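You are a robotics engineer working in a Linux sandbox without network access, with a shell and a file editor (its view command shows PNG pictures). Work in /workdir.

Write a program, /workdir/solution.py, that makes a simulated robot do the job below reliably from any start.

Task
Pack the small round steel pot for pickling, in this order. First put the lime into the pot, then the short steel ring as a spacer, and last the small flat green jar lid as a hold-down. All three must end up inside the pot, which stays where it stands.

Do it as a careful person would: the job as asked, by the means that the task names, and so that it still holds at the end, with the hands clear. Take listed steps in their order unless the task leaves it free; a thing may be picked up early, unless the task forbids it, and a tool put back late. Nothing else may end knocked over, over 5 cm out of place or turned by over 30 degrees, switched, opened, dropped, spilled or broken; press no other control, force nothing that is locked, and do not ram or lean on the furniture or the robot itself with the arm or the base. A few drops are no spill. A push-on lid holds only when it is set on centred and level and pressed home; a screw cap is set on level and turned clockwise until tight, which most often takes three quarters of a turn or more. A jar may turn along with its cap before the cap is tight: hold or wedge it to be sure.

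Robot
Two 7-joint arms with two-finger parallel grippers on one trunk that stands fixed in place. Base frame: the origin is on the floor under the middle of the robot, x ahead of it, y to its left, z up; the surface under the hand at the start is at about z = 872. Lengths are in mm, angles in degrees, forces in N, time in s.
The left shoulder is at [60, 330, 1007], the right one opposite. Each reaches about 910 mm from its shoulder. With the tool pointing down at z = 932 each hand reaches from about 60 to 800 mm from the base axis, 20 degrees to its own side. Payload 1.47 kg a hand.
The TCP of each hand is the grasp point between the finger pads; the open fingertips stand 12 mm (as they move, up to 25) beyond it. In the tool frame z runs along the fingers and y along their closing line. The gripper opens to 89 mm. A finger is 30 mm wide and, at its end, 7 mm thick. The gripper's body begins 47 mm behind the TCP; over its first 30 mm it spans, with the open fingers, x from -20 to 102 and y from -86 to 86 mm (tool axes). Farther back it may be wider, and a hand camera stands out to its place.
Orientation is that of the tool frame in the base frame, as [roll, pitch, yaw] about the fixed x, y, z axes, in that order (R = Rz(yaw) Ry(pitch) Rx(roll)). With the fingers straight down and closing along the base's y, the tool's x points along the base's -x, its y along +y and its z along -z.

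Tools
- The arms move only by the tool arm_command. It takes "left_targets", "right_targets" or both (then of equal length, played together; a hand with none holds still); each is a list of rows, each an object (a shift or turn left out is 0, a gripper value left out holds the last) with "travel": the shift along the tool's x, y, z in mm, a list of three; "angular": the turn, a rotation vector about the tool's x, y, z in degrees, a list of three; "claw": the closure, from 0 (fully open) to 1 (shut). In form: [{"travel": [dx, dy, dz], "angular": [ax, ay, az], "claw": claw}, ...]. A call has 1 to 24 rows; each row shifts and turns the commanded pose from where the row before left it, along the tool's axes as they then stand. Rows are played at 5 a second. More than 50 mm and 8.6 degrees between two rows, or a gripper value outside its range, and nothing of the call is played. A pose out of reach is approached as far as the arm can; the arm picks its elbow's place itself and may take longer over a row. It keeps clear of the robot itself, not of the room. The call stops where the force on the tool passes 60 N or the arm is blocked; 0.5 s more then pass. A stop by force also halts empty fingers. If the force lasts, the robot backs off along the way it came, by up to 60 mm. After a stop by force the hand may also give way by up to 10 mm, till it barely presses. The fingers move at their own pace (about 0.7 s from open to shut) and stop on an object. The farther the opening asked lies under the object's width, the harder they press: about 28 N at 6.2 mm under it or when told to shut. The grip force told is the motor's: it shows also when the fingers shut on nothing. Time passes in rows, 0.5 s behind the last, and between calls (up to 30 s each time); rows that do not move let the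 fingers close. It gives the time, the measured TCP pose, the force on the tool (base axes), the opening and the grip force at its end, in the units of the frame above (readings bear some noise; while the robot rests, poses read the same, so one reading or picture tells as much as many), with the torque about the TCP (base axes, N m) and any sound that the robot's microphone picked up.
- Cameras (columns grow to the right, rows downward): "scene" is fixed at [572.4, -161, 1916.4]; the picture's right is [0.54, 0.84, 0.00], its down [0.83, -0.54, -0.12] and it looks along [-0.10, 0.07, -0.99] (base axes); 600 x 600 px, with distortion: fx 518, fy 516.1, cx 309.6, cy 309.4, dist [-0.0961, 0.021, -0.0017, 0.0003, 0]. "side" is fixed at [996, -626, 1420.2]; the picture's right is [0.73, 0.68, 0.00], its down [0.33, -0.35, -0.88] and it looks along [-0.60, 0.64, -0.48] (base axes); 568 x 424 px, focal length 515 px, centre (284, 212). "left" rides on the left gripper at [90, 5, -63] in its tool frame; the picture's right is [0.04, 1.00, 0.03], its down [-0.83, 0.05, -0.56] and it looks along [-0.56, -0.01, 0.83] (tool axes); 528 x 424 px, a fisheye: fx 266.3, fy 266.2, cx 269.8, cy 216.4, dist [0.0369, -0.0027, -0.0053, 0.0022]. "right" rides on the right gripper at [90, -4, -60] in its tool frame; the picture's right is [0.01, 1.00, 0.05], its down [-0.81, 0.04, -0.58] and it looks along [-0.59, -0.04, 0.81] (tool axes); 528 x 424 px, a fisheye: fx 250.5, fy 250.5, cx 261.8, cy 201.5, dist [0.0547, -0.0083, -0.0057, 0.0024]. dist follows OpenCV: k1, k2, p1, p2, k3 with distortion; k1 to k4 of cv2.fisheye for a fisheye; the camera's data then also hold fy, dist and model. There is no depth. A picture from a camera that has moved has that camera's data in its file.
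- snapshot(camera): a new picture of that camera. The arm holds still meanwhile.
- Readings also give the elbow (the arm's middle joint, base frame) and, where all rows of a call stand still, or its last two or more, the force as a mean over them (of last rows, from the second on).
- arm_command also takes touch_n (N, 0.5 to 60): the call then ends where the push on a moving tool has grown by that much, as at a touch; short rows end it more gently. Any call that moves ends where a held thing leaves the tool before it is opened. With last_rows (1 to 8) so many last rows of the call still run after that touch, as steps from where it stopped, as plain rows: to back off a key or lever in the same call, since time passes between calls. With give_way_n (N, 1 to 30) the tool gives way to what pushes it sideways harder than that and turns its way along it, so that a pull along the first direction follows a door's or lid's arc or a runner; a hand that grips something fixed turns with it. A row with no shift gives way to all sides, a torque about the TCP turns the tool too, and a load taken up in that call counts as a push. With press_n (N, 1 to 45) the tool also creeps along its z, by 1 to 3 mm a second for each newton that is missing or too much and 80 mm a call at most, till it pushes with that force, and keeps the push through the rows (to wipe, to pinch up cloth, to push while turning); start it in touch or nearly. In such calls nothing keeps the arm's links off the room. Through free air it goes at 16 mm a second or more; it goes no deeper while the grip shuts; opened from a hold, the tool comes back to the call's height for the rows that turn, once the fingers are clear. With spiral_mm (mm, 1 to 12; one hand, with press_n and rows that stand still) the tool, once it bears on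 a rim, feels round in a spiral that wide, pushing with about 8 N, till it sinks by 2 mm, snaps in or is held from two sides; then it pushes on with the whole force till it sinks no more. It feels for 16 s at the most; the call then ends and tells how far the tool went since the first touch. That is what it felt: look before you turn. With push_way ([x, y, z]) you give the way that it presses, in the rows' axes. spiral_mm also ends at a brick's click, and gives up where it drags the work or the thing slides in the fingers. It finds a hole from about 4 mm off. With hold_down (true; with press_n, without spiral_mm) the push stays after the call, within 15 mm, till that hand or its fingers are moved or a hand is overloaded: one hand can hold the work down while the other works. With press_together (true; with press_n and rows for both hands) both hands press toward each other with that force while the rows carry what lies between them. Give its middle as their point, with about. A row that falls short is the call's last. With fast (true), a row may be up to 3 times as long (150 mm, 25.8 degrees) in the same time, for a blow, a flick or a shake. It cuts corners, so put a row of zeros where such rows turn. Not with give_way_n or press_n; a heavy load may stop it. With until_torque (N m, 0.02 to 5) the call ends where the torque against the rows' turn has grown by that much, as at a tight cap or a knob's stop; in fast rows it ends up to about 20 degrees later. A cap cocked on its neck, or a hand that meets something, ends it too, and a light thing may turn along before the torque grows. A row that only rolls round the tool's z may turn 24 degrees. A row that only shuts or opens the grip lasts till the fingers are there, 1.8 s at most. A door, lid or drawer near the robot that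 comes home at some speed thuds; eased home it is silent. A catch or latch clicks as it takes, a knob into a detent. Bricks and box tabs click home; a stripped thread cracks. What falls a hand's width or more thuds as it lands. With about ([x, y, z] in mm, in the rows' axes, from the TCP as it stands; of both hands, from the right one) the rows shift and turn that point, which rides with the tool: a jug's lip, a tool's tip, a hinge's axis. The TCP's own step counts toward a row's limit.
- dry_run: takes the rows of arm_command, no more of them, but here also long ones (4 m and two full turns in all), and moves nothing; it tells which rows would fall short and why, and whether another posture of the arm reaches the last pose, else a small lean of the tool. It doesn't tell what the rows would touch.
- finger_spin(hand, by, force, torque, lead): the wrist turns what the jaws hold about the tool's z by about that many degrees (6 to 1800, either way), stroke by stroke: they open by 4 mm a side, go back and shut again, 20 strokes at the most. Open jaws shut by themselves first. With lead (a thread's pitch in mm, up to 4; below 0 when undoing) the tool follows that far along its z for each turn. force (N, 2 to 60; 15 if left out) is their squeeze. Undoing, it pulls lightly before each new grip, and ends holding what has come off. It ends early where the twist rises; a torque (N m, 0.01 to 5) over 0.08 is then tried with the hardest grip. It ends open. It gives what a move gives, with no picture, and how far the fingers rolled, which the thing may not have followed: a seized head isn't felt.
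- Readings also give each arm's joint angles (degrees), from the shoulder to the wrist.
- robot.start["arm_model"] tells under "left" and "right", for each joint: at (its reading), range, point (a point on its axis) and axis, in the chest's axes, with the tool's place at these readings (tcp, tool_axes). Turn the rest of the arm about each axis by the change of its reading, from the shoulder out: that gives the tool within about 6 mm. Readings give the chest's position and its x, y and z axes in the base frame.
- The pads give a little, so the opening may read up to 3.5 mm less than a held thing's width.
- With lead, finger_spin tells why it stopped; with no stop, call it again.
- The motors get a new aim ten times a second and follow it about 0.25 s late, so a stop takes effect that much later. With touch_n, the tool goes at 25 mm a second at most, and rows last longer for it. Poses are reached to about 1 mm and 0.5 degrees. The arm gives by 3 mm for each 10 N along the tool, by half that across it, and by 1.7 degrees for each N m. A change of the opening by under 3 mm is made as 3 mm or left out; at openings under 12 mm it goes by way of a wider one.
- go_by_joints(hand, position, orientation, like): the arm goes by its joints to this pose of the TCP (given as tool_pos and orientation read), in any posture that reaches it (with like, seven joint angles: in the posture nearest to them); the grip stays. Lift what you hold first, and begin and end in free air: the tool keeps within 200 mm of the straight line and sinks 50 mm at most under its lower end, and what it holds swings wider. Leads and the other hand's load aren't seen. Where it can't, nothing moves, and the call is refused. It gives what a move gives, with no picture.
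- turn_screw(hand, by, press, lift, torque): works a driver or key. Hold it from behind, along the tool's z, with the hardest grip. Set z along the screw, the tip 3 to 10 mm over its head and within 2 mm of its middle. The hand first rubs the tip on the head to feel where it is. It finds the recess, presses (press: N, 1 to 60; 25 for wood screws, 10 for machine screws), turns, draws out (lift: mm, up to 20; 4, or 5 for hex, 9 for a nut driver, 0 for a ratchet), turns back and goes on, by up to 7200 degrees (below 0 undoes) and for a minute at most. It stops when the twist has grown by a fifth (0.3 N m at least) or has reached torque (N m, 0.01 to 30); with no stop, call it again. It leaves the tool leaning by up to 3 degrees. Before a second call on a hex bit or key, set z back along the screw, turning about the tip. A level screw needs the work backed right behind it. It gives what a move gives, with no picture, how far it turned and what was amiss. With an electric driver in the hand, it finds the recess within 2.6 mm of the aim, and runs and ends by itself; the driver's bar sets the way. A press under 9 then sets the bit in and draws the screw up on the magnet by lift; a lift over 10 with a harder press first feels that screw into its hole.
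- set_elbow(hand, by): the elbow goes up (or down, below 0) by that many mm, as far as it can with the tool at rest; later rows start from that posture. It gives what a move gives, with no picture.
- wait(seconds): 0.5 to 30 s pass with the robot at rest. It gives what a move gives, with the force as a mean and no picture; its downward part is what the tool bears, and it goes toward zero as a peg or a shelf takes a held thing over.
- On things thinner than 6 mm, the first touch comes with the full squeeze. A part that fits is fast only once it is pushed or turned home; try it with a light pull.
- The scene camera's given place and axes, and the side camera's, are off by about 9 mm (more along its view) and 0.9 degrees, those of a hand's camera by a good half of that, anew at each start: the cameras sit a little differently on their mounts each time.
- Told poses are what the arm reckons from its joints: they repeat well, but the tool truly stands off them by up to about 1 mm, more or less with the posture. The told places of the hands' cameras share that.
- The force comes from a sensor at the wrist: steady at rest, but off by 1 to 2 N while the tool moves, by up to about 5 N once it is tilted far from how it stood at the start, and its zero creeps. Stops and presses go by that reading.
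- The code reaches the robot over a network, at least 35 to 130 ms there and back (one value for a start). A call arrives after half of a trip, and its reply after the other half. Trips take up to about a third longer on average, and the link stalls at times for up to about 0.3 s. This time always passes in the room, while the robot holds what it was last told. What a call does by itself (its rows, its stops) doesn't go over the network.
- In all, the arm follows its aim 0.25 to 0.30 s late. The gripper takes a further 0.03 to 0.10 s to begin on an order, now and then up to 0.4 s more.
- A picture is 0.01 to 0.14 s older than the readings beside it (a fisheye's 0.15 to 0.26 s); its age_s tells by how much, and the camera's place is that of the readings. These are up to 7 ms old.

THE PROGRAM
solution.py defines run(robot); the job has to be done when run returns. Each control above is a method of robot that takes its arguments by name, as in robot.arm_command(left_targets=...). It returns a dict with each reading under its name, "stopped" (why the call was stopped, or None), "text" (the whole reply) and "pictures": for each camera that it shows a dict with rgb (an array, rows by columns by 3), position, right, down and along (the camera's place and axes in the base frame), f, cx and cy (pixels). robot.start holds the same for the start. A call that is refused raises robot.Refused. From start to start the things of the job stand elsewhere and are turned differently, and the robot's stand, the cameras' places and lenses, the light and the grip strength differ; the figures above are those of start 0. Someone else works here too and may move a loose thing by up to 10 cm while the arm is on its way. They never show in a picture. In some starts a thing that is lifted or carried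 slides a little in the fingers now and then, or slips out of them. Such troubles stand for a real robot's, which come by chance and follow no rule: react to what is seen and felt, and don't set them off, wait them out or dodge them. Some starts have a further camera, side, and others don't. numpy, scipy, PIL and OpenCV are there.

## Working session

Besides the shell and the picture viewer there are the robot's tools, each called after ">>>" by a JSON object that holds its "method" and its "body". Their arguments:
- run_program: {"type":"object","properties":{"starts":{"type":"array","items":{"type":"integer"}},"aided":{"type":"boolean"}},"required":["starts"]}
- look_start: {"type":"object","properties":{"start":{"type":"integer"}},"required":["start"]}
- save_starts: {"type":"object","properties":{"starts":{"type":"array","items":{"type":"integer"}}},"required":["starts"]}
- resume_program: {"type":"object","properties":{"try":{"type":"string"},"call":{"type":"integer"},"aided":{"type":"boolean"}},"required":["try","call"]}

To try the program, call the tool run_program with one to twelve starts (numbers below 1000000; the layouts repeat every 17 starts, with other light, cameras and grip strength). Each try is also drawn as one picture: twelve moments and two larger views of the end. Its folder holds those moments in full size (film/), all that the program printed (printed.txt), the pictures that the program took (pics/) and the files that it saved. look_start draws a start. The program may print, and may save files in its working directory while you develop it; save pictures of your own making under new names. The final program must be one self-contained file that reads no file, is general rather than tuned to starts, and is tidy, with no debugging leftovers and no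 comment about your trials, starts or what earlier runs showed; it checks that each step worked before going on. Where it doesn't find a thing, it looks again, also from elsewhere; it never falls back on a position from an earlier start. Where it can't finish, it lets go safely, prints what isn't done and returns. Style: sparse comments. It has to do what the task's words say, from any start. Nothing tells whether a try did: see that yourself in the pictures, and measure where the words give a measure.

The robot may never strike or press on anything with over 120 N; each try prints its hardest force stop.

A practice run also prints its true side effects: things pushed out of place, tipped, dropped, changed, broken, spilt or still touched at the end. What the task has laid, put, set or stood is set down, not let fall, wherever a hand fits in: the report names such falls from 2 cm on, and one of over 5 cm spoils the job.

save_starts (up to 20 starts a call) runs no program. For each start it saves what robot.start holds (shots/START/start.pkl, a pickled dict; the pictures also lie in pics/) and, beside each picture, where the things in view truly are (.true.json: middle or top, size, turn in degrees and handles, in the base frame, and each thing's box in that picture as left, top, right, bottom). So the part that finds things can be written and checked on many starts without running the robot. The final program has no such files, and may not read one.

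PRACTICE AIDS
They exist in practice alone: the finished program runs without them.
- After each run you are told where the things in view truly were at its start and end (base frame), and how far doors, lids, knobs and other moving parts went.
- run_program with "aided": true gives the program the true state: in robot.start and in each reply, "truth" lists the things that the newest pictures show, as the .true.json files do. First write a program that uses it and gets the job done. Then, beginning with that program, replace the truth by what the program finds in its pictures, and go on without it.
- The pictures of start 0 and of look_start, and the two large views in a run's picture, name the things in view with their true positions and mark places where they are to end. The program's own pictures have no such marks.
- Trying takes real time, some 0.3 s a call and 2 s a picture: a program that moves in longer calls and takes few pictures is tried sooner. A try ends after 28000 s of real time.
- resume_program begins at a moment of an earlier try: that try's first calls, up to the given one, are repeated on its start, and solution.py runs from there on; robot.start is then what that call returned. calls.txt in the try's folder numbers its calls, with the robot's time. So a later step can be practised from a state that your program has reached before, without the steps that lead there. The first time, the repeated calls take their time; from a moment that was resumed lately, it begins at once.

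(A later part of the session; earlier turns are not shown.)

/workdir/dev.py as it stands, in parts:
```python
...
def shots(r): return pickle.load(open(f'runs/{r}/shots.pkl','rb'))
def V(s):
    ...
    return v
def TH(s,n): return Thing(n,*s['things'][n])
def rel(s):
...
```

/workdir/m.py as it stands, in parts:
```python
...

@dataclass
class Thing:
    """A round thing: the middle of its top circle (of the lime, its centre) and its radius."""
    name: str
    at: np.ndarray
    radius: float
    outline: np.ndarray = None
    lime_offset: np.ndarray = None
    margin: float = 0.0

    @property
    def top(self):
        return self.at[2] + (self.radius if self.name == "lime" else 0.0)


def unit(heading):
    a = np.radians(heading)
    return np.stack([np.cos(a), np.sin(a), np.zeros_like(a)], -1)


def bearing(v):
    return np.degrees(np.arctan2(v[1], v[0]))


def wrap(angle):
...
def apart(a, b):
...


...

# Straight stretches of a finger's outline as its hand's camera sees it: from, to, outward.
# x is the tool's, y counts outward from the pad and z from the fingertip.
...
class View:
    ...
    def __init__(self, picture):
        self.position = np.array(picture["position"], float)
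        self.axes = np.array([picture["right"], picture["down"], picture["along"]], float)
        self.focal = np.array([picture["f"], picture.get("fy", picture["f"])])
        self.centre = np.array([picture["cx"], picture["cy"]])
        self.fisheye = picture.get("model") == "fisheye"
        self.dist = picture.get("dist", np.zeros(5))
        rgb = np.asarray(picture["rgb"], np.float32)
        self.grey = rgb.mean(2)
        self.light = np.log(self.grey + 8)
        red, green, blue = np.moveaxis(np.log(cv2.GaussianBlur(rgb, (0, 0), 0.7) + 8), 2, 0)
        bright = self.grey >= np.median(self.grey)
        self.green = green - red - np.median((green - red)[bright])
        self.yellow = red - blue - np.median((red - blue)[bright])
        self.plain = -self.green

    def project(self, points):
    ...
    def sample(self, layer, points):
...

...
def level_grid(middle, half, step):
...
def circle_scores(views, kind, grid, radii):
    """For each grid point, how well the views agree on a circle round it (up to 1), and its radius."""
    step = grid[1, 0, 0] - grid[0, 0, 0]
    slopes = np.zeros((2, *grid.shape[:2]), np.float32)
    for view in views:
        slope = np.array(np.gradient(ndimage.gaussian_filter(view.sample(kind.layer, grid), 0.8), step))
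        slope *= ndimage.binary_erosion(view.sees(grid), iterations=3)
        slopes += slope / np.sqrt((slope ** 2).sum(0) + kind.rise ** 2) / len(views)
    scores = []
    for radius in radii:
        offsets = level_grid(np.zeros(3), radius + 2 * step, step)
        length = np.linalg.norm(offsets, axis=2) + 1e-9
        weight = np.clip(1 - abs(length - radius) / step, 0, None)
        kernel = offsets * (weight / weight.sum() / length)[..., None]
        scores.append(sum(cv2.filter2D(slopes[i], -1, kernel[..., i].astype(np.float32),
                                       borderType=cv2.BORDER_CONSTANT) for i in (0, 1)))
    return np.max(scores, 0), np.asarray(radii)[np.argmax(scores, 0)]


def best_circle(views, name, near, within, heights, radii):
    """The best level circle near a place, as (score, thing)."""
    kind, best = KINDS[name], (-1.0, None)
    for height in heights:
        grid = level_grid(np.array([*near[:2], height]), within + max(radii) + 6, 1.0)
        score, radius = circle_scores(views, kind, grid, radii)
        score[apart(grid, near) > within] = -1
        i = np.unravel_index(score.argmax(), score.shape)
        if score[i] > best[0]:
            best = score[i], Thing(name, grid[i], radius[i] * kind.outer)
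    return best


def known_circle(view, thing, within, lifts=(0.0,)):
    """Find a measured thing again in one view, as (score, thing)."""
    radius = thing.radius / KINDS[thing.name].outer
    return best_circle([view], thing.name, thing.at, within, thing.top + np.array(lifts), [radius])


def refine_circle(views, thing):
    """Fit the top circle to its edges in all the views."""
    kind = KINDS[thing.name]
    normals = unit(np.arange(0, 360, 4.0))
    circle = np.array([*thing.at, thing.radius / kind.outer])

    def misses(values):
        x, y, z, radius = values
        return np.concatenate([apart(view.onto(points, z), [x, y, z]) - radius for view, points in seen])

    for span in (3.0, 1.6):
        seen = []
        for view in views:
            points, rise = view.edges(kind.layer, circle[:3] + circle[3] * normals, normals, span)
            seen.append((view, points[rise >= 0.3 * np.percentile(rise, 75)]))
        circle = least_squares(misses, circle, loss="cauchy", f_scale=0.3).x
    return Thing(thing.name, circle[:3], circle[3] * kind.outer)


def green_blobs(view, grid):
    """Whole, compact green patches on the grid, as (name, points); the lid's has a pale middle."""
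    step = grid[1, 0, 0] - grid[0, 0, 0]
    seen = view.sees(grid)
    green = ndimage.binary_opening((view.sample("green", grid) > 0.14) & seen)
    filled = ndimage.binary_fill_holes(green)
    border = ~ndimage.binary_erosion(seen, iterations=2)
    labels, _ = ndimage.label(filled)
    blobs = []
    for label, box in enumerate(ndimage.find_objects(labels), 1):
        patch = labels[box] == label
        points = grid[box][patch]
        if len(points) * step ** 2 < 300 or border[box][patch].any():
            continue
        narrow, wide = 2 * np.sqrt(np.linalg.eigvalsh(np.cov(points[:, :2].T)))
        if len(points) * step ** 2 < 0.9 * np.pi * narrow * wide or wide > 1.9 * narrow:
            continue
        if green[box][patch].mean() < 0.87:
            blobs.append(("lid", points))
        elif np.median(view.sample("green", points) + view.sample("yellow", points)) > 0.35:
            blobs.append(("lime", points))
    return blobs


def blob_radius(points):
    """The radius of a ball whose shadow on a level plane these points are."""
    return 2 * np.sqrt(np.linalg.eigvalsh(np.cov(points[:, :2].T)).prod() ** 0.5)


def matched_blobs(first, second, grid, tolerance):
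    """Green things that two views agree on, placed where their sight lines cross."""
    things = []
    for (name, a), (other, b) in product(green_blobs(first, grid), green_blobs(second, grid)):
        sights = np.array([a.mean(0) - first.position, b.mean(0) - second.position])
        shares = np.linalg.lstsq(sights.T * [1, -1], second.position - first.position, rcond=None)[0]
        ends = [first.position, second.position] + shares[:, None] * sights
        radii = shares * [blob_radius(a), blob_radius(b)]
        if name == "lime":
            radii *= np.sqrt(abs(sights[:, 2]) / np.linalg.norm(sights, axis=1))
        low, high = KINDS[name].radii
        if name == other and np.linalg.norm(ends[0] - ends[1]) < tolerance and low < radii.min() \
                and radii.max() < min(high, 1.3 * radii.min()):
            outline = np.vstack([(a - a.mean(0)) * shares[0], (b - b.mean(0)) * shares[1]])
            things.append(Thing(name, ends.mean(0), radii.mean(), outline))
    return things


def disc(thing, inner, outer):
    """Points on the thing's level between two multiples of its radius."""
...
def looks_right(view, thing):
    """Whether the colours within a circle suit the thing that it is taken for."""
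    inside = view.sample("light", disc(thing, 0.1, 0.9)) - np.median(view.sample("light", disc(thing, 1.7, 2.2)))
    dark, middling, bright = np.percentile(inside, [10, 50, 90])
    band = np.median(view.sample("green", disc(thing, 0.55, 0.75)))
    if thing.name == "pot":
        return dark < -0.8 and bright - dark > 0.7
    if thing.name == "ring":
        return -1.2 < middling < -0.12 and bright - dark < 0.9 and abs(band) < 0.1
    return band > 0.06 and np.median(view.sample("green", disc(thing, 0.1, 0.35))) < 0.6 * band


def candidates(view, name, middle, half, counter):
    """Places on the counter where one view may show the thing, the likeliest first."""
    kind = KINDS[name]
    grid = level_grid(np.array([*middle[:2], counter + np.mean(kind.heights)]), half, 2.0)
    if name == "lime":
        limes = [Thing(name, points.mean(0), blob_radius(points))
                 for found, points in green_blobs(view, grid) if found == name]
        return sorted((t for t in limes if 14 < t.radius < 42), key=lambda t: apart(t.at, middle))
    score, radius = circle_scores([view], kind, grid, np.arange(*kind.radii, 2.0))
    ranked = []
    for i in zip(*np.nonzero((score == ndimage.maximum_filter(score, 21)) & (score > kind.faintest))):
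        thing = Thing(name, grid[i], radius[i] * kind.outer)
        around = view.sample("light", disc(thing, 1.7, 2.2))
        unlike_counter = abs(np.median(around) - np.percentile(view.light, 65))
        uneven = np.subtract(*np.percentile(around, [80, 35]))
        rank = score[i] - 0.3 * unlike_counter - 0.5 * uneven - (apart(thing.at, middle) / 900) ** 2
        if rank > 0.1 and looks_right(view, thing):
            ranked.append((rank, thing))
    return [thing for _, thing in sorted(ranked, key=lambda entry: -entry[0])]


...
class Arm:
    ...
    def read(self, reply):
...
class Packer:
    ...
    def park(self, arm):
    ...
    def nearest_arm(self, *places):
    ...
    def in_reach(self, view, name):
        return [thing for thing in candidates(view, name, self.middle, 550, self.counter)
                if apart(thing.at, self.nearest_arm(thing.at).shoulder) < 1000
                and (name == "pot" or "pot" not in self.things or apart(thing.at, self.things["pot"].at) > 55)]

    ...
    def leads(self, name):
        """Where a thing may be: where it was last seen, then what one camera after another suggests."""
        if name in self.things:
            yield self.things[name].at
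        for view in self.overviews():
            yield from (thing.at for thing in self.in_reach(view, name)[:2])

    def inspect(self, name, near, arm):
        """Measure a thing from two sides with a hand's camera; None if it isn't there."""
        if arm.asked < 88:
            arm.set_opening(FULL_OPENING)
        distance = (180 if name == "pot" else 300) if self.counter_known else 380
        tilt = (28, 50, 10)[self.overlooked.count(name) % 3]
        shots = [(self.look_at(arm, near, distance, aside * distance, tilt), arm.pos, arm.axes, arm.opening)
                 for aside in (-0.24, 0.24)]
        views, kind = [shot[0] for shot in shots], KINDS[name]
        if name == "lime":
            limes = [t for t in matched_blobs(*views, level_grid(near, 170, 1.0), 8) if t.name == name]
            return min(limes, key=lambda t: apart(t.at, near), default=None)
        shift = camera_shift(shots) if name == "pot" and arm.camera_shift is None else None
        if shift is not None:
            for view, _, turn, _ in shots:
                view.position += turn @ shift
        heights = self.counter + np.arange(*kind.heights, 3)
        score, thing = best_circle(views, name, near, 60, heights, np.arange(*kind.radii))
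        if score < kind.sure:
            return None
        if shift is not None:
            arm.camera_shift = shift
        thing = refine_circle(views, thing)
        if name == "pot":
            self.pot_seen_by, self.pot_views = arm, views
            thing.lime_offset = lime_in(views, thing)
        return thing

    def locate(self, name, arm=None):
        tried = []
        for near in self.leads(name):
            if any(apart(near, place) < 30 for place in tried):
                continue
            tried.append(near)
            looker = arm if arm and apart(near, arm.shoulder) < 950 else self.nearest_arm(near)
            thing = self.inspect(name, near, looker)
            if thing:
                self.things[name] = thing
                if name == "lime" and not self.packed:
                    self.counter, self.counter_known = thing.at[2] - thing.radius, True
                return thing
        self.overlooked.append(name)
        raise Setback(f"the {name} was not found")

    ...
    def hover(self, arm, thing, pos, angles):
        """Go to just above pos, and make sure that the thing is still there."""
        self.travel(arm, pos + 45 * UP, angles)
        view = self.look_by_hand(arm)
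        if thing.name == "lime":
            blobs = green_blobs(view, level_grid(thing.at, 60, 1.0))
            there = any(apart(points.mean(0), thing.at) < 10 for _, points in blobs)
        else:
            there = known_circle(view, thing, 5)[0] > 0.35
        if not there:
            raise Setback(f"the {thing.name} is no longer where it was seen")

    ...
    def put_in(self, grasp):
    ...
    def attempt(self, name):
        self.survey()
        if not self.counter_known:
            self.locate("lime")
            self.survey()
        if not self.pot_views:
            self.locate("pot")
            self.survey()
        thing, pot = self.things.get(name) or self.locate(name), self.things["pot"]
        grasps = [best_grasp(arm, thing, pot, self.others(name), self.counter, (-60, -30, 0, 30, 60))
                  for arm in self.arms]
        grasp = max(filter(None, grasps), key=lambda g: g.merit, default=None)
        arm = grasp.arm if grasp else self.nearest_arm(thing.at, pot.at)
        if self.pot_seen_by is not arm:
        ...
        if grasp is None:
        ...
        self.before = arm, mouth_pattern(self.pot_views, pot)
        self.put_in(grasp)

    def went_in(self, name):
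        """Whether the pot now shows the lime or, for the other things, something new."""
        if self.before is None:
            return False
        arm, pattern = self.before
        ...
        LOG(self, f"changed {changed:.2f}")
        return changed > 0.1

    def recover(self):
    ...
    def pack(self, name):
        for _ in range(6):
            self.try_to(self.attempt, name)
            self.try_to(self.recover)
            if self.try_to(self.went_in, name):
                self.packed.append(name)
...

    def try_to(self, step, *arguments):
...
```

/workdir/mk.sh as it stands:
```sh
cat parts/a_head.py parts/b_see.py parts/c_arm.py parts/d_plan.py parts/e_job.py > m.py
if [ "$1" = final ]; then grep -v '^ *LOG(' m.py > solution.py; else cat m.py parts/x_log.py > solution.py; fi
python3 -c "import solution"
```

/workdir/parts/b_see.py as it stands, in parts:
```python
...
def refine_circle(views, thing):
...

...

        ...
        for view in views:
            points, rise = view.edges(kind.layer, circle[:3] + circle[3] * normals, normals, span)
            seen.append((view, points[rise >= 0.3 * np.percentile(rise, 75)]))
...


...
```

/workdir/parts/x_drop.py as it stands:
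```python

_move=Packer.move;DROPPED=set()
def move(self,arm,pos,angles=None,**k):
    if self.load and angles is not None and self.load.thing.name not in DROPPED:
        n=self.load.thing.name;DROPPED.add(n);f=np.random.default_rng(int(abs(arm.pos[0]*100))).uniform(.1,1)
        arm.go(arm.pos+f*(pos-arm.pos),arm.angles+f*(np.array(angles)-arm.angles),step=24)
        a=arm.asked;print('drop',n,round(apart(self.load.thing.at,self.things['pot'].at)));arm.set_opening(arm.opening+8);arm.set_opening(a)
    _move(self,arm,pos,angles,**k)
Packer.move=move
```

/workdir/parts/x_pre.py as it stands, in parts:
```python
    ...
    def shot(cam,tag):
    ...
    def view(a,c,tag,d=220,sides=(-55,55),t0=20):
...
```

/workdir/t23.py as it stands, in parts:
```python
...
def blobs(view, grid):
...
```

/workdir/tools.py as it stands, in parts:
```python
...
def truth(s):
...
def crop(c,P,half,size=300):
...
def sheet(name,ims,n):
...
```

```bash
cd /workdir && cat tools.py fin.py t22.py t25.py; cat parts/x_flip.py; ls runs | tail -20; ls shots | wc -l; sed -n 1,200p dev.py | tail -5
```

```text
import pickle,json,glob,numpy as np,cv2
def load(s): return pickle.load(open(f'shots/{s}/start.pkl','rb'))
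def truth(s):
    out={}
    for f in glob.glob(f'shots/{s}/pics/*.true.json'):
        for t in json.load(open(f))['things']: out[t['name']]=t
    return out
def project(c,P):
    P=np.asarray(P,float);d=P-np.asarray(c['position'])
    x,y,z=d@np.asarray(c['right']),d@np.asarray(c['down']),d@np.asarray(c['along'])
    m=c.get('model');k=c.get('dist')
    if m=='fisheye':
        r=np.hypot(x,y)+1e-9;t=np.arctan2(r,z);s=t*(1+k[0]*t**2+k[1]*t**4+k[2]*t**6+k[3]*t**8)/r;x,y=x*s,y*s
    else:
        x,y=x/z,y/z
        if k is not None:
            r=x*x+y*y;g=1+k[0]*r+k[1]*r*r+k[4]*r**3
            x,y=x*g+2*k[2]*x*y+k[3]*(r+2*x*x),y*g+k[2]*(r+2*y*y)+2*k[3]*x*y
    return np.stack([c['cx']+c['f']*x,c['cy']+c.get('fy',c['f'])*y],-1)
def crop(c,P,half,size=300):
    u=project(c,P);d=np.linalg.norm(np.asarray(P)-c['position']);h=half*c['f']/d
    s=size/(2*h);M=np.array([[s,0,size/2-s*u[0]],[0,s,size/2-s*u[1]]])
    return cv2.warpAffine(c['rgb'],M,(size,size),flags=cv2.INTER_CUBIC)
def sheet(name,ims,n):
    ims=list(ims)
    while len(ims)%n: ims.append(np.zeros_like(ims[0]))
    cv2.imwrite(name,np.vstack([np.hstack(ims[i:i+n]) for i in range(0,len(ims),n)])[:,:,::-1])
from dev import *
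import sys,glob
ims=[]
for r in sorted(glob.glob(f'runs/{sys.argv[1]}_start*'),key=lambda r:int(r.split('start')[1])):
    S=shots(r[5:]);P=[s for s in S if s['tag'].endswith('inspect pot')]
    ims.append(tile(P[-1],r.split('start')[1],176,(100,300,225,425)))
for n in sys.argv[2:]:
    for i,s in enumerate(shots(f'{sys.argv[1]}_start{n}')):
        if s['tag']=='2 hover': print(n,i,s['things']['lid']);ims.append(tile(s,f'{n} {i}',176))
sheet('v/a.png',ims,8)
from dev import *
from multiprocessing import Pool
N={'lime':'lime','pot':'steel grease pot','ring':'biscuit ring','lid':'jar lid'}
import glob,re
def one(r):
    S=shots(r);n=int(r[9:]);T=truth(n%17);o=[];s=S[0];v=V(s);mid=np.array([600,0,0.])
    c=T[N['pot']]['foot_top_z'][0]
    for k in N:
        C=candidates(v,k,mid,550,c);d=[apart(t.at,T[N[k]]['centre'])<45 for t in C]
        o.append((k,d.index(True) if any(d) else -1,len(C)))
    L=[]
    for s in S[:9]:
        if s['tag'] in('0 inspect lime','0 survey'):
            v=V(s);b=[p for k,p in green_blobs(v,level_grid(np.array(T['lime']['centre']),100,1.)) if k=='lime']
            L.append(np.median(v.sample('green',b[0])+v.sample('yellow',b[0])) if b else 0)
    return r,o,min(L)
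if __name__=='__main__':
    R={r[14:-10]:r[5:-10] for r in sorted(glob.glob('runs/*/shots.pkl')) if r[5:8]>='017'}
    A=Pool().map(one,R.values());print(len(A))
    for r,o,l in A:
        if any(x[1]!=0 for x in o) or l<.62: print(r,o,round(l,2))
    print(np.sum([[x[2] for x in o] for _,o,_ in A],0))
from dev import *
import glob
from multiprocessing import Pool
def feats(vs,t):
    o=[]
    for v in vs:
        i=v.sample("light", disc(t, 0.1, 0.9)) - np.median(v.sample("light", disc(t, 1.7, 2.2)));o.append(np.percentile(i,[10,50,90]))
    return np.mean(o,0)
def one(r):
    S=shots(r);o=[];kind=KINDS['ring'];I=[i for i,s in enumerate(S) if s['tag']=='1 inspect ring'][1::2]
    for i in I:
        s=S[i];vs=[V(S[i-1]),V(s)];near=np.mean([x['arm'][0]+x['arm'][1]@[90-171,0,184] for x in S[i-1:i+1]],0)
        sc,t=best_circle(vs,'ring',near,45,s['counter']+np.arange(*kind.heights,3),np.arange(*kind.radii))
        if sc>.55:
            t=refine_circle(vs,t);o.append((r,i,np.r_[sc,t.top-s['counter'],t.radius,feats(vs,t),sum(looks_right(v,t) for v in vs)]))
    return o
if __name__=='__main__':
    R={r[14:-10]:r[5:-10] for r in sorted(glob.glob('runs/*/shots.pkl')) if r[5:8]>='017'};np.set_printoptions(precision=2)
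    A=sum(Pool().map(one,R.values()),[]);X=np.array([a[2] for a in A]);print(len(X));ok=(X[:,0]>.9)&(X[:,1]>23)
    print(np.percentile(X[ok],[0,5,50,95,100],axis=0))
    for a,k in zip(A,ok):
        if not k: print(*a)

def upset(robot,which):
    p=Packer(robot)
    for a in p.arms: p.park(a)
    def T(cam,n): return [t for t in robot.snapshot(camera=cam)['truth'] if t['name']==N[n]][0]
    for n,t0,t1,h,to in which:
        t=T('scene',n);c=t['foot_top_z'][0];th=Thing(n,np.array([*t['centre'][:2],t['foot_top_z'][1]]),t['size'][1]/2)
        arm=p.nearest_arm(th.at);out=arm.heading_to(th.at);arm.set_opening(88)
        pos=np.array([*th.at[:2],c+3])-axes((out,t0,0))@[15*(t0<0),0,tip_reach(2*th.radius)]
        arm.go(pos+170*UP,(out,0,0));arm.go(pos+30*UP,(out,t0,0));arm.go(pos,(out,t0,0),step=5);arm.set_opening(2*th.radius-4)
        arm.go(pos+170*UP,(out,20,0));q=np.array([*to,c+h]);out=arm.heading_to(q)
        arm.go(q+150*UP,(out,t1,0));print(arm.go(q,step=10,touch_n=8));arm.set_opening(88);robot.wait(seconds=1);arm.go(q+200*UP,(out,40,0));p.park(arm)
        t=T('scene',n);print(n,t['centre'],t['tilt'])
    robot.start.update({k:v for k,v in robot.wait(seconds=.5).items() if k.startswith(('left_','right_'))})
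def _run(robot):
    upset(robot,[('ring',-20,62,55,(780,-330)),('lid',-25,75,90,(730,-480))])
    p=Packer(robot);p.survey();p.locate('lime');p.survey();p.locate('pot');p.survey()
    for n in ('ring','lid'):
        c=np.array(TRUE[N[n]]['centre']);print(p.things.get(n),p.inspect(n,c,p.nearest_arm(c)))
033_start144
033_start145
033_start146
033_start147
034_start122
034_start125
034_start136
034_start137
034_start148
034_start149
034_start160
034_start162
035_start136
036_start136
037_start153
037_start155
037_start159
037_start163
037_start166
037_start168
61
    return ' '.join(f"{n} {(np.array(T[n]['centre'])-o).astype(int)} t{T[n]['tilt']:.0f}" for n in ORDER if T[n])
def tile(s,label,size=266,box=(60,380,104,424)):
    im=s['pic']['rgb']
    if s['arm']: im=im[box[0]:box[1],box[2]:box[3]]
    im=cv2.resize(im,(size,size),interpolation=cv2.INTER_AREA);cv2.putText(im,label,(5,15),0,.5,(255,255,0),1);return im
```

```bash
cd /workdir && cat > t30.py <<'E'
from dev import *
S=shots('037_start159')
for i,s in enumerate(S):
    if i>=50: print(i,s['tag'],s['cam'],s['truth']['lid'] and np.array(s['truth']['lid']['centre']))
E
python3 t30.py; cat runs/037_start159/printed.txt
```

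```text
50 2 inspect lid right [728. -54. 870.]
51 2 hover right [ 710. -103.  870.]
52 2 survey scene [ 710. -103.  870.]
53 2 inspect pot right [ 710. -103.  870.]
54 2 inspect pot right [ 710. -103.  870.]
55 2 inspect lid right [ 710. -103.  870.]
56 2 inspect lid right [ 710. -103.  870.]
57 2 hover right [ 710. -103.  870.]
58 2 grip 60. right [ 710. -103.  870.]
59 2 inspect pot right [ 527. -132.  870.]
60 2 inspect pot right [ 527. -132.  870.]
61 2 survey scene [ 527. -132.  870.]
62 2 inspect lid right [ 527. -132.  870.]
63 2 inspect lid right [ 527. -132.  870.]
64 2 survey scene [ 527. -132.  870.]
65 2 overviews side [ 527. -132.  870.]
66 2 overviews left [ 527. -132.  870.]
67 2 overviews right [ 527. -132.  870.]
68 2 overviews right [ 527. -132.  870.]
69 2 survey scene [ 527. -132.  870.]
70 2 inspect pot right [ 527. -132.  870.]
71 2 inspect pot right [ 527. -132.  870.]
72 2 inspect lid right [ 527. -132.  870.]
73 2 inspect lid right [ 527. -132.  870.]
74 2 survey scene [ 527. -132.  870.]
75 2 overviews side [ 527. -132.  870.]
76 2 overviews left [ 527. -132.  870.]
77 2 overviews right [ 527. -132.  870.]
78 2 overviews right [ 527. -132.  870.]
79 2 survey scene [ 527. -132.  870.]
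80 2 inspect pot right [ 527. -132.  870.]
81 2 inspect pot right [ 527. -132.  870.]
82 2 inspect lid right [ 527. -132.  870.]
83 2 inspect lid right [ 527. -132.  870.]
84 2 survey scene [ 527. -132.  870.]
85 2 overviews side [ 527. -132.  870.]
86 2 overviews left [ 527. -132.  870.]
87 2 overviews right [ 527. -132.  870.]
88 2 overviews right [ 527. -132.  870.]
89 2 survey scene [ 527. -132.  870.]
90 2 inspect pot right [ 527. -132.  870.]
91 2 inspect pot right [ 527. -132.  870.]
92 2 inspect lid right [ 527. -132.  870.]
93 2 inspect lid right [ 527. -132.  870.]
94 2 survey scene [ 527. -132.  870.]
95 2 overviews side [ 527. -132.  870.]
96 2 overviews left [ 527. -132.  870.]
97 2 overviews right [ 527. -132.  870.]
98 2 overviews right [ 527. -132.  870.]
drop lime 128
Setback: the lime slipped out
drop ring 105
Setback: the ring slipped out
Setback: the lid is no longer where it was seen
drop lid 35
Setback: the lid slipped out
Setback: the lid was not found
Setback: the lid was not found
Setback: the lid was not found
Setback: the lid was not found
Not in the pot: lid
```

```bash
cd /workdir && cat > t30.py <<'E'
from dev import *
S=shots('037_start159');P=np.array([527,-132,870.])
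ims=[]
for i in (59,61,65,66,67,68):
    ims.append(crop(S[i]['pic'],P,80,200))
    v=V(S[i]);t=Thing('lid',P+[0,0,5],30)
    print(i,[[round(float(np.median(v.sample(l,disc(t,*r)))),2) for r in((.1,.6),(1.7,2.2))] for l in('light','green','yellow')])
for l in ('yellow','light'):
  for i in (59,61,65,66,67,68):
    v=V(S[i]);g=v.sample(l,level_grid(P,100,1.0))[:200,:200];g=np.clip((g-np.median(g))*200+128,0,255).astype(np.uint8);ims.append(np.dstack([g]*3))
sheet('v/a.png',ims,6)
print(S[59]['truth']['lid'])
import glob
for f in sorted(glob.glob('shots/*')):
    T=truth(f[6:]);print(f[6:],[(round(T[n]['tilt'])) for n in ('lime','biscuit ring','jar lid')],end='; ')
E
python3 t30.py
```

```text
59 [[4.37, 5.02], [0.01, -0.0], [0.31, 0.01]]
61 [[4.95, 4.97], [-0.0, -0.0], [0.01, 0.01]]
65 [[4.57, 4.89], [-0.04, -0.01], [0.05, 0.01]]
66 [[4.74, 5.09], [0.02, 0.0], [0.34, -0.0]]
67 [[4.54, 5.13], [0.01, -0.0], [0.3, 0.01]]
68 [[4.69, 5.1], [0.01, 0.0], [0.3, -0.0]]
{'name': 'jar lid', 'centre': [527.0, -132.0, 870.0], 'size': [60.0, 60.0, 10.0], 'yaw': -153.0, 'tilt': 180, 'foot_top_z': [865.0, 876.0]}
0 [18, 0, 0]; 1 [18, 0, 0]; 10 [18, 0, 0]; 11 [18, 0, 0]; 111 [11, 0, 0]; 12 [16, 0, 0]; 13 [18, 0, 0]; 14 [11, 0, 0]; 15 [11, 0, 0]; 16 [11, 0, 0]; 17 [11, 0, 0]; 18 [11, 0, 0]; 19 [18, 0, 0]; 2 [18, 0, 0]; 20 [18, 0, 0]; 21 [11, 0, 0]; 22 [18, 0, 0]; 23 [18, 0, 0]; 24 [18, 0, 0]; 25 [18, 0, 0]; 26 [11, 0, 0]; 27 [11, 0, 0]; 28 [11, 0, 0]; 29 [16, 0, 0]; 3 [18, 0, 0]; 30 [18, 0, 0]; 31 [18, 0, 0]; 32 [18, 0, 0]; 33 [18, 0, 0]; 34 [11, 0, 0]; 35 [18, 0, 0]; 36 [18, 0, 0]; 37 [18, 0, 0]; 38 [11, 0, 0]; 39 [18, 0, 0]; 4 [18, 0, 0]; 40 [18, 0, 0]; 41 [18, 0, 0]; 42 [18, 0, 0]; 43 [18, 0, 0]; 44 [11, 0, 0]; 45 [18, 0, 0]; 46 [11, 0, 0]; 47 [18, 0, 0]; 48 [11, 0, 0]; 49 [11, 0, 0];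 5 [11, 0, 0]; 50 [11, 0, 0]; 51 [11, 0, 0]; 52 [18, 0, 0]; 53 [11, 0, 0]; 54 [18, 0, 0]; 55 [11, 0, 0]; 56 [11, 0, 0]; 57 [18, 0, 0]; 58 [11, 0, 0]; 59 [18, 0, 0]; 6 [18, 0, 0]; 7 [11, 0, 0]; 8 [18, 0, 0]; 9 [18, 0, 0]; 
```

View /workdir/v/a.png

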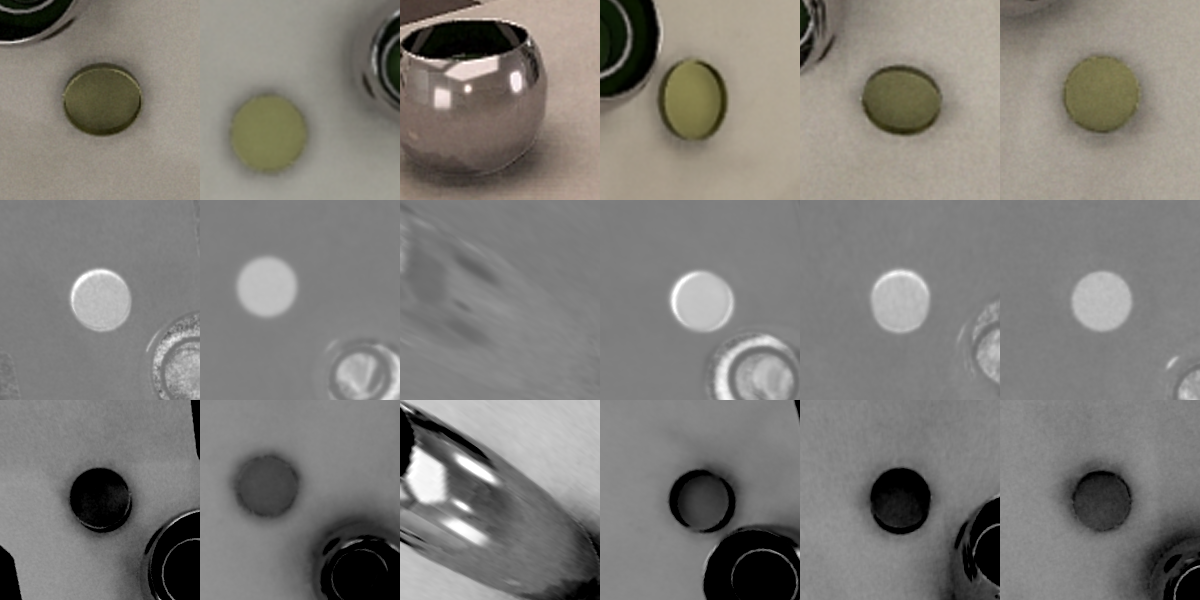

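```bash
cd /workdir && cp -r parts parts_bak_037 && cat parts/x_pre.py && cat rep.py && python3 - <<'E'
import re
def sub(f,pairs):
    s=open(f).read()
    for a,b in pairs:
        assert s.count(a)==1,(f,a,s.count(a))
        s=s.replace(a,b)
    open(f,'w').write(s)
s=open('parts/b_see.py').read()
i,j=s.index('@dataclass\nclass Kind'),s.index('# Straight stretches')
open('parts/b_see.py','w').write(s[:i]+s[j:])
sub('parts/a_head.py',[('''@dataclass
class Thing:
''','''@dataclass
class Kind:
    """How a thing shows: across its top circle `layer` falls outward, by about `fall` a mm or more."""
    name: str
    layer: str
    fall: float
    radii: tuple
    heights: tuple
    outer: float = 1.0  # the thing's radius over that of the circle that is seen
    faintest: float = 0.4  # the least circle score from afar
    sure: float = 0.7  # the least circle score from close by


LIME = Kind("lime", "green", 0.03, (17, 32), (15, 30))
POT = Kind("pot", "dark", 0.08, (33, 52), (62, 120))
RING = Kind("ring", "dark", 0.012, (21, 35), (24, 40), outer=1.045, faintest=0.85, sure=0.82)
LID = Kind("lid", "green", 0.02, (21, 35), (3, 21), outer=1.18, sure=0.55)
UPTURNED_LID = Kind("lid", "yellow", 0.02, (25, 37), (3, 21), faintest=0.6)
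KINDS = (LIME, POT, RING, LID, UPTURNED_LID)


@dataclass
class Thing:
'''),('''    name: str
    at: np.ndarray''','''    kind: Kind
    at: np.ndarray'''),('''    @property
    def top''','''    @property
    def name(self):
        return self.kind.name

    @property
    def top''')])
sub('parts/b_see.py',[
("        self.plain = -self.green\n",""),
("        self.light = np.log(self.grey + 8)\n","        self.light = np.log(self.grey + 8)\n        self.dark = -self.light\n"),
("slopes += slope / np.sqrt((slope ** 2).sum(0) + kind.rise ** 2)","slopes -= slope / np.sqrt((slope ** 2).sum(0) + kind.fall ** 2)"),
("def best_circle(views, name,","def best_circle(views, kind,"),
("kind, best = KINDS[name], (-1.0, None)","best = -1.0, None"),
("best = score[i], Thing(name,","best = score[i], Thing(kind,"),
("thing.radius / KINDS[thing.name].outer","thing.radius / thing.kind.outer"),
("best_circle([view], thing.name,","best_circle([view], thing.kind,"),
("kind = KINDS[thing.name]\n","kind = thing.kind\n"),
('''def green_blobs(view, grid):
    """Whole, compact green patches on the grid, as (name, points); the lid's has a pale middle."""''','''def lime_patches(view, grid):
    """The points of each whole, compact, solid green patch on the grid; the lid's has a pale middle."""'''),
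("    blobs = []\n","    patches = []\n"),
('''        if green[box][patch].mean() < 0.87:
            blobs.append(("lid", points))
        elif np.median(view.sample("green", points) + view.sample("yellow", points)) > 0.35:
            blobs.append(("lime", points))
    return blobs''','''        colour = np.median(view.sample("green", points) + view.sample("yellow", points))
        if green[box][patch].mean() >= 0.87 and colour > 0.35:
            patches.append(points)
    return patches'''),
('''def candidates(view, name, middle, half, counter):
    """Places on the counter where one view may show the thing, the likeliest first."""
    kind = KINDS[name]
''','''def candidates(view, kind, middle, half, counter):
    """Places on the counter where one view may show the thing, the likeliest first."""
'''),
('''    if name == "lime":
        limes = [Thing(name, points.mean(0), blob_radius(points))
                 for found, points in green_blobs(view, grid) if found == name]
''','''    if kind is LIME:
        limes = [Thing(LIME, points.mean(0), patch_radius(points)) for points in lime_patches(view, grid)]
'''),
("        thing = Thing(name, grid[i]","        thing = Thing(kind, grid[i]"),
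("return Thing(thing.name, circle","return Thing(kind, circle"),
("def blob_radius","def patch_radius"),
('''def matched_blobs(first, second, grid, tolerance):
    """Green things that two views agree on, placed where their sight lines cross."""
    things = []
    for (name, a), (other, b) in product(green_blobs(first, grid), green_blobs(second, grid)):''','''def matched_limes(first, second, grid):
    """Limes that two views agree on, placed where their sight lines cross."""
    limes = []
    for a, b in product(lime_patches(first, grid), lime_patches(second, grid)):'''),
('''        radii = shares * [blob_radius(a), blob_radius(b)]
        if name == "lime":
            radii *= np.sqrt(abs(sights[:, 2]) / np.linalg.norm(sights, axis=1))
        low, high = KINDS[name].radii
        if name == other and np.linalg.norm(ends[0] - ends[1]) < tolerance and low < radii.min() \\
                and radii.max() < min(high, 1.3 * radii.min()):
''','''        steepness = abs(sights[:, 2]) / np.linalg.norm(sights, axis=1)
        radii = shares * [patch_radius(a), patch_radius(b)] * np.sqrt(steepness)
        low, high = LIME.radii
        if np.linalg.norm(ends[0] - ends[1]) < 8 and low < radii.min() and radii.max() < min(high, 1.3 * radii.min()):
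'''),
('''            things.append(Thing(name, ends.mean(0), radii.mean(), outline))
    return things''','''            limes.append(Thing(LIME, ends.mean(0), radii.mean(), outline))
    return limes'''),
('''    if thing.name == "pot":
        return dark''','''    if thing.kind is POT:
        return dark'''),
('''    if thing.name == "ring":
        return -1.2 < middling < -0.12 and bright - dark < 0.9 and abs(band) < 0.1
''','''    if thing.kind is RING:
        return -1.2 < middling < -0.12 and bright - dark < 0.9 and abs(band) < 0.1
    if thing.kind is UPTURNED_LID:
        return np.percentile(view.sample("yellow", disc(thing, 0.1, 0.8)), 20) > 0.15 and abs(band) < 0.1
'''),
])
sub('parts/e_job.py',[
('''        return [thing for thing in candidates(view, name, self.middle, 550, self.counter)
''','''        return [thing for kind in KINDS if kind.name == name
                for thing in candidates(view, kind, self.middle, 550, self.counter)
'''),
("            yield self.things[name].at\n","            yield self.things[name]\n"),
("yield from (thing.at for thing in self.in_reach(view, name)[:2])","yield from self.in_reach(view, name)[:2]"),
('''    def inspect(self, name, near, arm):
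        """Measure a thing from two sides with a hand's camera; None if it isn't there."""
''','''    def inspect(self, lead, arm):
        """Measure a thing from two sides with a hand's camera; None if it isn't there."""
        kind, name, near = lead.kind, lead.name, lead.at
'''),
("views, kind = [shot[0] for shot in shots], KINDS[name]","views = [shot[0] for shot in shots]"),
("limes = [t for t in matched_blobs(*views, level_grid(near, 170, 1.0), 8) if t.name == name]","limes = matched_limes(*views, level_grid(near, 170, 1.0))"),
("best_circle(views, name, near","best_circle(views, kind, near"),
('''        thing = refine_circle(views, thing)
''','''        thing = refine_circle(views, thing)
        if name == "ring" and thing.top < heights[0] - 5:
            return None
'''),
('''        for near in self.leads(name):
            if any(apart(near, place) < 30 for place in tried):
                continue
            tried.append(near)
            looker = arm if arm and apart(near, arm.shoulder) < 950 else self.nearest_arm(near)
            thing = self.inspect(name, near, looker)
''','''        for lead in self.leads(name):
            if any(lead.kind is old.kind and apart(lead.at, old.at) < 30 for old in tried):
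                continue
            tried.append(lead)
            looker = arm if arm and apart(lead.at, arm.shoulder) < 950 else self.nearest_arm(lead.at)
            thing = self.inspect(lead, looker)
'''),
('''            blobs = green_blobs(view, level_grid(thing.at, 60, 1.0))
            there = any(apart(points.mean(0), thing.at) < 10 for _, points in blobs)
''','''            patches = lime_patches(view, level_grid(thing.at, 60, 1.0))
            there = any(apart(points.mean(0), thing.at) < 10 for points in patches)
'''),
('''        self.put_in(grasp)

    def went_in(self, name):
        """Whether the pot now shows the lime or, for the other things, something new."""
''','''        self.put_in(grasp)
        return True

    def went_in(self, name, released):
        """Whether the pot now shows the lime or something new; what was lost on the way must not lie outside."""
'''),
("        return changed > 0.1\n","        return changed > 0.1 and (released or not self.try_to(self.locate, name))\n"),
("            self.try_to(self.attempt, name)\n","            released = self.try_to(self.attempt, name)\n"),
("self.try_to(self.went_in, name)","self.try_to(self.went_in, name, released)"),
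])
sub('dev.py',[("def TH(s,n): return Thing(n,*s['things'][n])","K=dict(lime=LIME,pot=POT,ring=RING,lid=LID)\ndef TH(s,n): return Thing(K[n],*s['things'][n])")])
E
sh mk.sh; grep -n "blob\|KINDS\|plain" m.py
```

```text
import pickle
SHOTS=[]
N={'lime':'lime','pot':'steel grease pot','ring':'biscuit ring','lid':'jar lid'}
def run(robot):
    T={t['name']:t for t in robot.start['truth']}
    arms={s:Arm(robot,s) for s in ('left','right')}
    def shot(cam,tag):
        r=robot.snapshot(camera=cam);T.update({t['name']:t for t in r['truth']})
        a=arms.get(cam)
        SHOTS.append(dict(tag=tag,cam=cam,pic=r['pictures'][cam],truth={k:T[v] for k,v in N.items()},arm=a and (a.pos,a.axes,a.opening)))
        pickle.dump(SHOTS,open('shots.pkl','wb'))
    def thing(n):
        t=T[N[n]];c=np.array(t['centre'])
        if n=='lime': return Thing(n,c,t['size'][0]*.46)
        c[2]=t['foot_top_z'][1]
        return Thing(n,c,t['size'][1]*(.405 if n=='pot' else .5))
    z0=T[N['pot']]['foot_top_z'][0];pot=thing('pot')
    def state(tag):
        print(tag,{n:((np.array(T[N[n]]['centre'])-[*pot.at[:2],z0]).tolist(),T[N[n]]['tilt']) for n in N})
    def travel(a,pos,an):
        z=max(pot.top+85,min(pos[2],a.pos[2]))
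        if a.pos[2]<z-2: a.go(np.array([*a.pos[:2],z]))
        a.go(np.array([*pos[:2],max(z,pos[2])]),an,settle=True)
        if pos[2]<z: a.go(pos,an,settle=True)
    def view(a,c,tag,d=220,sides=(-55,55),t0=20):
        h=a.heading_to(c)
        for s in sides:
            for t in range(t0,80,2):
                p=c-axes((h,t,0))@(np.array([90,s,-62])+d*np.array([-.57,0,.82]))
                if a.reaches(p,(h,t,0),15): break
            travel(a,p,(h,t,0));shot(a.side,tag)
    def park(a):
        s=np.sign(a.shoulder[1]);travel(a,np.array([300,s*420,z0+380.]),(s*30,0,0))
    for a in arms.values(): park(a)
from dev import *
import sys,glob
ims=[]
for r in sorted(glob.glob(f'runs/{sys.argv[1]}_start*'),key=lambda r:int(r.split('start')[1])):
    S=shots(r[5:]);print(r[5:],len(S),rel(S[-1]) if S[-1]['truth']['pot'] else '');ref=None
    for i,s in enumerate(S):
        n=ORDER[min(int(s['tag'][0]),2)];t=s['truth'][n]
        if t and s['arm'] and ('grip' in s['tag'] or 'confirm' in s['tag'] or ' in:' in s['tag']):
            h=s['arm'][1].T@(np.array(t['centre'])-s['arm'][0])
            if 'grip' in s['tag']: ref=h
            elif np.linalg.norm(h-ref)>2.5 or (n!='lime' and t['tilt']>6): print('   ',i,s['tag'],n,'slid',h-ref,t['tilt'])
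    for k in '012':
        P=[s for s in S if s['tag']==k+' inspect pot']
        if P: ims.append(tile(P[-1],r.split('start')[1]+' '+k,176,(100,300,225,425)))
        else: ims.append(np.zeros((176,176,3),np.uint8))
sheet('v/a.png',ims,9)
41:KINDS = (LIME, POT, RING, LID, UPTURNED_LID)
761:        return [thing for kind in KINDS if kind.name == name
```

```bash
cd /workdir && sed -i 's/circle\[:3\] + circle\[3\] \* normals, normals, span)/circle[:3] + circle[3] * normals, -normals, span)/' parts/b_see.py && sh mk.sh && cat > t31.py <<'E'
from dev import *
from multiprocessing import Pool
N={'lime':'lime','pot':'steel grease pot','ring':'biscuit ring','lid':'jar lid'}
import glob,re
mid=np.array([600,0,0.])
def one(r):
    S=shots(r);n=int(r[9:]);T=truth(n%17);o=[];s=S[0];v=V(s)
    c=T[N['pot']]['foot_top_z'][0]
    for k in N:
        C=candidates(v,K[k],mid,550,c);d=[apart(t.at,T[N[k]]['centre'])<45 for t in C]
        o.append((k,d.index(True) if any(d) else -1,len(C)))
    U=[(t.at,t.radius,min((round(apart(t.at,x['centre'])),k) for k,x in T.items() if 'centre' in x)) for t in candidates(v,UPTURNED_LID,mid,550,c)]
    return r,o,U
if __name__=='__main__':
    R={r[14:-10]:r[5:-10] for r in sorted(glob.glob('runs/*/shots.pkl')) if r[5:8]>='017'}
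    A=Pool().map(one,R.values());print(len(A))
    for r,o,U in A:
        if any(x[1]!=0 for x in o) or U: print(r,[x for x in o if x[1]],U)
    S=shots('037_start159')
    for i in (61,65,66,67,68): print(i,[(t.at,t.radius) for t in candidates(V(S[i]),UPTURNED_LID,mid,550,865)])
    for I in ((59,60),(66,67),(67,68)):
        vs=[V(S[i]) for i in I];sc,t=best_circle(vs,UPTURNED_LID,np.array([527,-132,870.]),60,865+np.arange(3,21,3),np.arange(25,37));t2=refine_circle(vs,t);print(sc,t.at,t.radius,t2.at,t2.radius)
    print(S[58]['things']['lid'],S[58]['counter'],S[58]['truth']['lid'])
E
python3 t31.py; grep -n "snapshot" runs/037_start159/calls.txt | sed -n 58,64p
```

```text
61
017_start104 [('pot', 1, 4)] []
017_start106 [('pot', 1, 2)] []
034_start125 [] [(array([634., 392., 877.]), np.float64(35.0), (61, 'batter jug'))]
030_start131 [('pot', 1, 2)] []
032_start140 [('ring', -1, 0), ('lid', -1, 0)] []
033_start134 [('ring', -1, 2), ('lid', -1, 1)] []
034_start162 [('pot', 1, 3)] []
037_start166 [] [(array([694., 438., 898.]), np.float64(35.0), (291, 'soap pump'))]
037_start168 [('pot', 1, 2)] []
61 [(array([ 514., -166.,  877.]), np.float64(29.0))]
65 []
66 [(array([ 530., -126.,  877.]), np.float64(31.0))]
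67 [(array([ 532., -132.,  877.]), np.float64(31.0))]
68 [(array([ 528., -130.,  877.]), np.float64(29.0))]
0.87106705 [ 527. -132.  868.] 31.0 [ 528.8 -130.4  873.3] 30.246812386597327
0.94658995 [ 527. -132.  868.] 31.0 [ 527.2 -131.7  868. ] 30.497918349469874
0.92461747 [ 527. -132.  868.] 30.0 [ 527.9 -131.2  870.4] 30.06152841842672
(array([ 710. , -102.4,  875.9]), np.float64(30.0253125959508)) 865.2650563078944 {'name': 'jar lid', 'centre': [710.0, -103.0, 870.0], 'size': [60.0, 60.0, 10.0], 'yaw': 77.0, 'tilt': 0, 'foot_top_z': [865.0, 876.0]}
182:182 324.3 s snapshot
191:191 336.7 s snapshot
204:204 355.4 s snapshot
206:206 357.5 s snapshot
208:208 362.2 s snapshot
210:210 367.1 s snapshot
212:212 369.7 s snapshot
```

```bash
cd /workdir && python3 - <<'E'
from dev import *
import glob
for n in ('jar lid','biscuit ring','lime','steel grease pot'):
    X=np.array([truth(f[6:])[n]['size'] for f in glob.glob('shots/*')]);print(n,X.min(0),X.max(0))
import collections
print(collections.Counter(k for s in range(17) for k in truth(s)))
print(truth(125%17)['batter jug'])
E
sed -n 183,192p runs/037_start159/calls.txt
```

```text
jar lid [59. 59. 10.] [69. 69. 12.]
biscuit ring [56. 53. 28.] [65. 62. 32.]
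lime [48. 48. 45.] [56. 56. 52.]
steel grease pot [104.  99.  82.] [121. 115.  95.]
Counter({'lime': 17, 'steel grease pot': 17, 'biscuit ring': 17, 'jar lid': 17, 'soap pump': 13, 'hand soap dispenser': 9, 'dishwasher program dial': 5, 'batter jug': 3, 'dishwasher start button': 1})
{'name': 'batter jug', 'centre': [646.0, 332.0, 923.0], 'size': [142.0, 95.0, 116.0], 'yaw': -20.0, 'tilt': 0, 'foot_top_z': [865.0, 981.0], 'handles': [[705.0, 311.0, 930.0]], 'box': [333, 251, 402, 330]}
183 326.5 s arm_command
184 329.4 s arm_command
185 330.3 s arm_command
186 331.3 s arm_command
187 332.7 s arm_command
188 333.5 s arm_command
189 335.1 s arm_command
190 336.6 s arm_command
191 336.7 s snapshot
192 338.7 s arm_command
```

```bash
cd /workdir && sed -i 's/        if name == "ring" and thing.top < heights\[0\] - 5:/        if not heights[0] - 5 < thing.top < heights[-1] + 8:/' parts/e_job.py && sh mk.sh && cat > parts/x_res.py <<'E'

def _run(robot):
    p=Packer(robot);p.packed=['lime','ring'];p.counter,p.counter_known=865.3,True
    print(p.pack('lid'))
    for a in p.arms: p.park(a)
E
cat m.py parts/x_log.py parts/x_res.py > solution.py
```

```text
(no output)
```

>>> {"method": "resume_program", "body": {"try": "037_start159", "call": 205, "aided": true}}

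```text
start 159: the program ran to its end; ended at 427 s after 42 calls; force stops 0; side effects: none; picture: runs/038_start159/film.png
truly, at the start (base frame, mm): lime middle [465.0, -259.0, 885.0], turned 99.0 degrees; steel grease pot middle [612.0, -39.0, 907.0], turned 73.0 degrees; biscuit ring middle [286.0, 153.0, 879.0], turned 66.0 degrees; jar lid middle [728.0, -54.0, 870.0], turned 77.0 degrees; soap pump middle [419.0, 405.0, 1020.0], slid to -0.0 (shut 0.0, open 15.0); hand soap dispenser middle [409.0, 409.0, 929.0], turned 89.0 degrees
truly, at the end (base frame, mm): lime middle [605.0, -47.0, 890.0], turned 168.0 degrees; steel grease pot middle [613.0, -37.0, 907.0], turned 74.0 degrees; biscuit ring middle [610.0, -44.0, 906.0], turned 34.0 degrees; jar lid middle [627.0, -28.0, 921.0], turned -122.0 degrees; soap pump middle [419.0, 405.0, 1020.0], slid to -0.0 (shut 0.0, open 15.0); hand soap dispenser middle [409.0, 409.0, 929.0], turned 89.0 degrees; waffle maker plug middle [327.0, 664.0, 945.0], turned 93.0 degrees; waffle maker lid middle [588.0, 573.0, 951.0], turned to -0.0 degrees (shut 0.0, open 100.0); waffle maker cord middle [403.0, 644.0, 877.0]
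truly, parts that move: soap pump slides from 0 (shut) to 15 (open) mm: -0 at the start, -0 to -0 on the way, -0 at the end; waffle maker lid turns from 0 (shut) to 100 (open) degrees: -0 at the start, -0 to -0 on the way, -0 at the end; disposal button slides from 0 (shut) to 5 (open) mm: -0 at the start, -0 to -0 on the way, -0 at the end; cutlery cabinet upper drawer slides from 0 (shut) to 423 (open) mm: 0 at the start, 0 to 0 on the way, 0 at the end; salad spinner crank turns from 0 (shut) to 360 (open) degrees: -0 at the start, -0 to -0 on the way, -0 at the end; salad spinner basket turns from 0 (shut) to 360 (open) degrees: -0 at the start, -0 to -0 on the way, -0 at the end
True
```

```bash
cd /workdir && cat runs/038_start159/log.txt; cat m.py parts/x_log.py parts/x_drop.py > solution.py
```

```text
6 lid right turn -20 tilt 0 merit 19
7 touch 0.2
7 grip 60.0 27.4
9 held lid 0.80 [1.  1.  4.5]
9 lid in: width 60.0 squeeze 27.3 short 0.1 aside [0. 0.] lime [-6.  -4.8 -0. ] tip -1.3 None
12 changed 0.79
```

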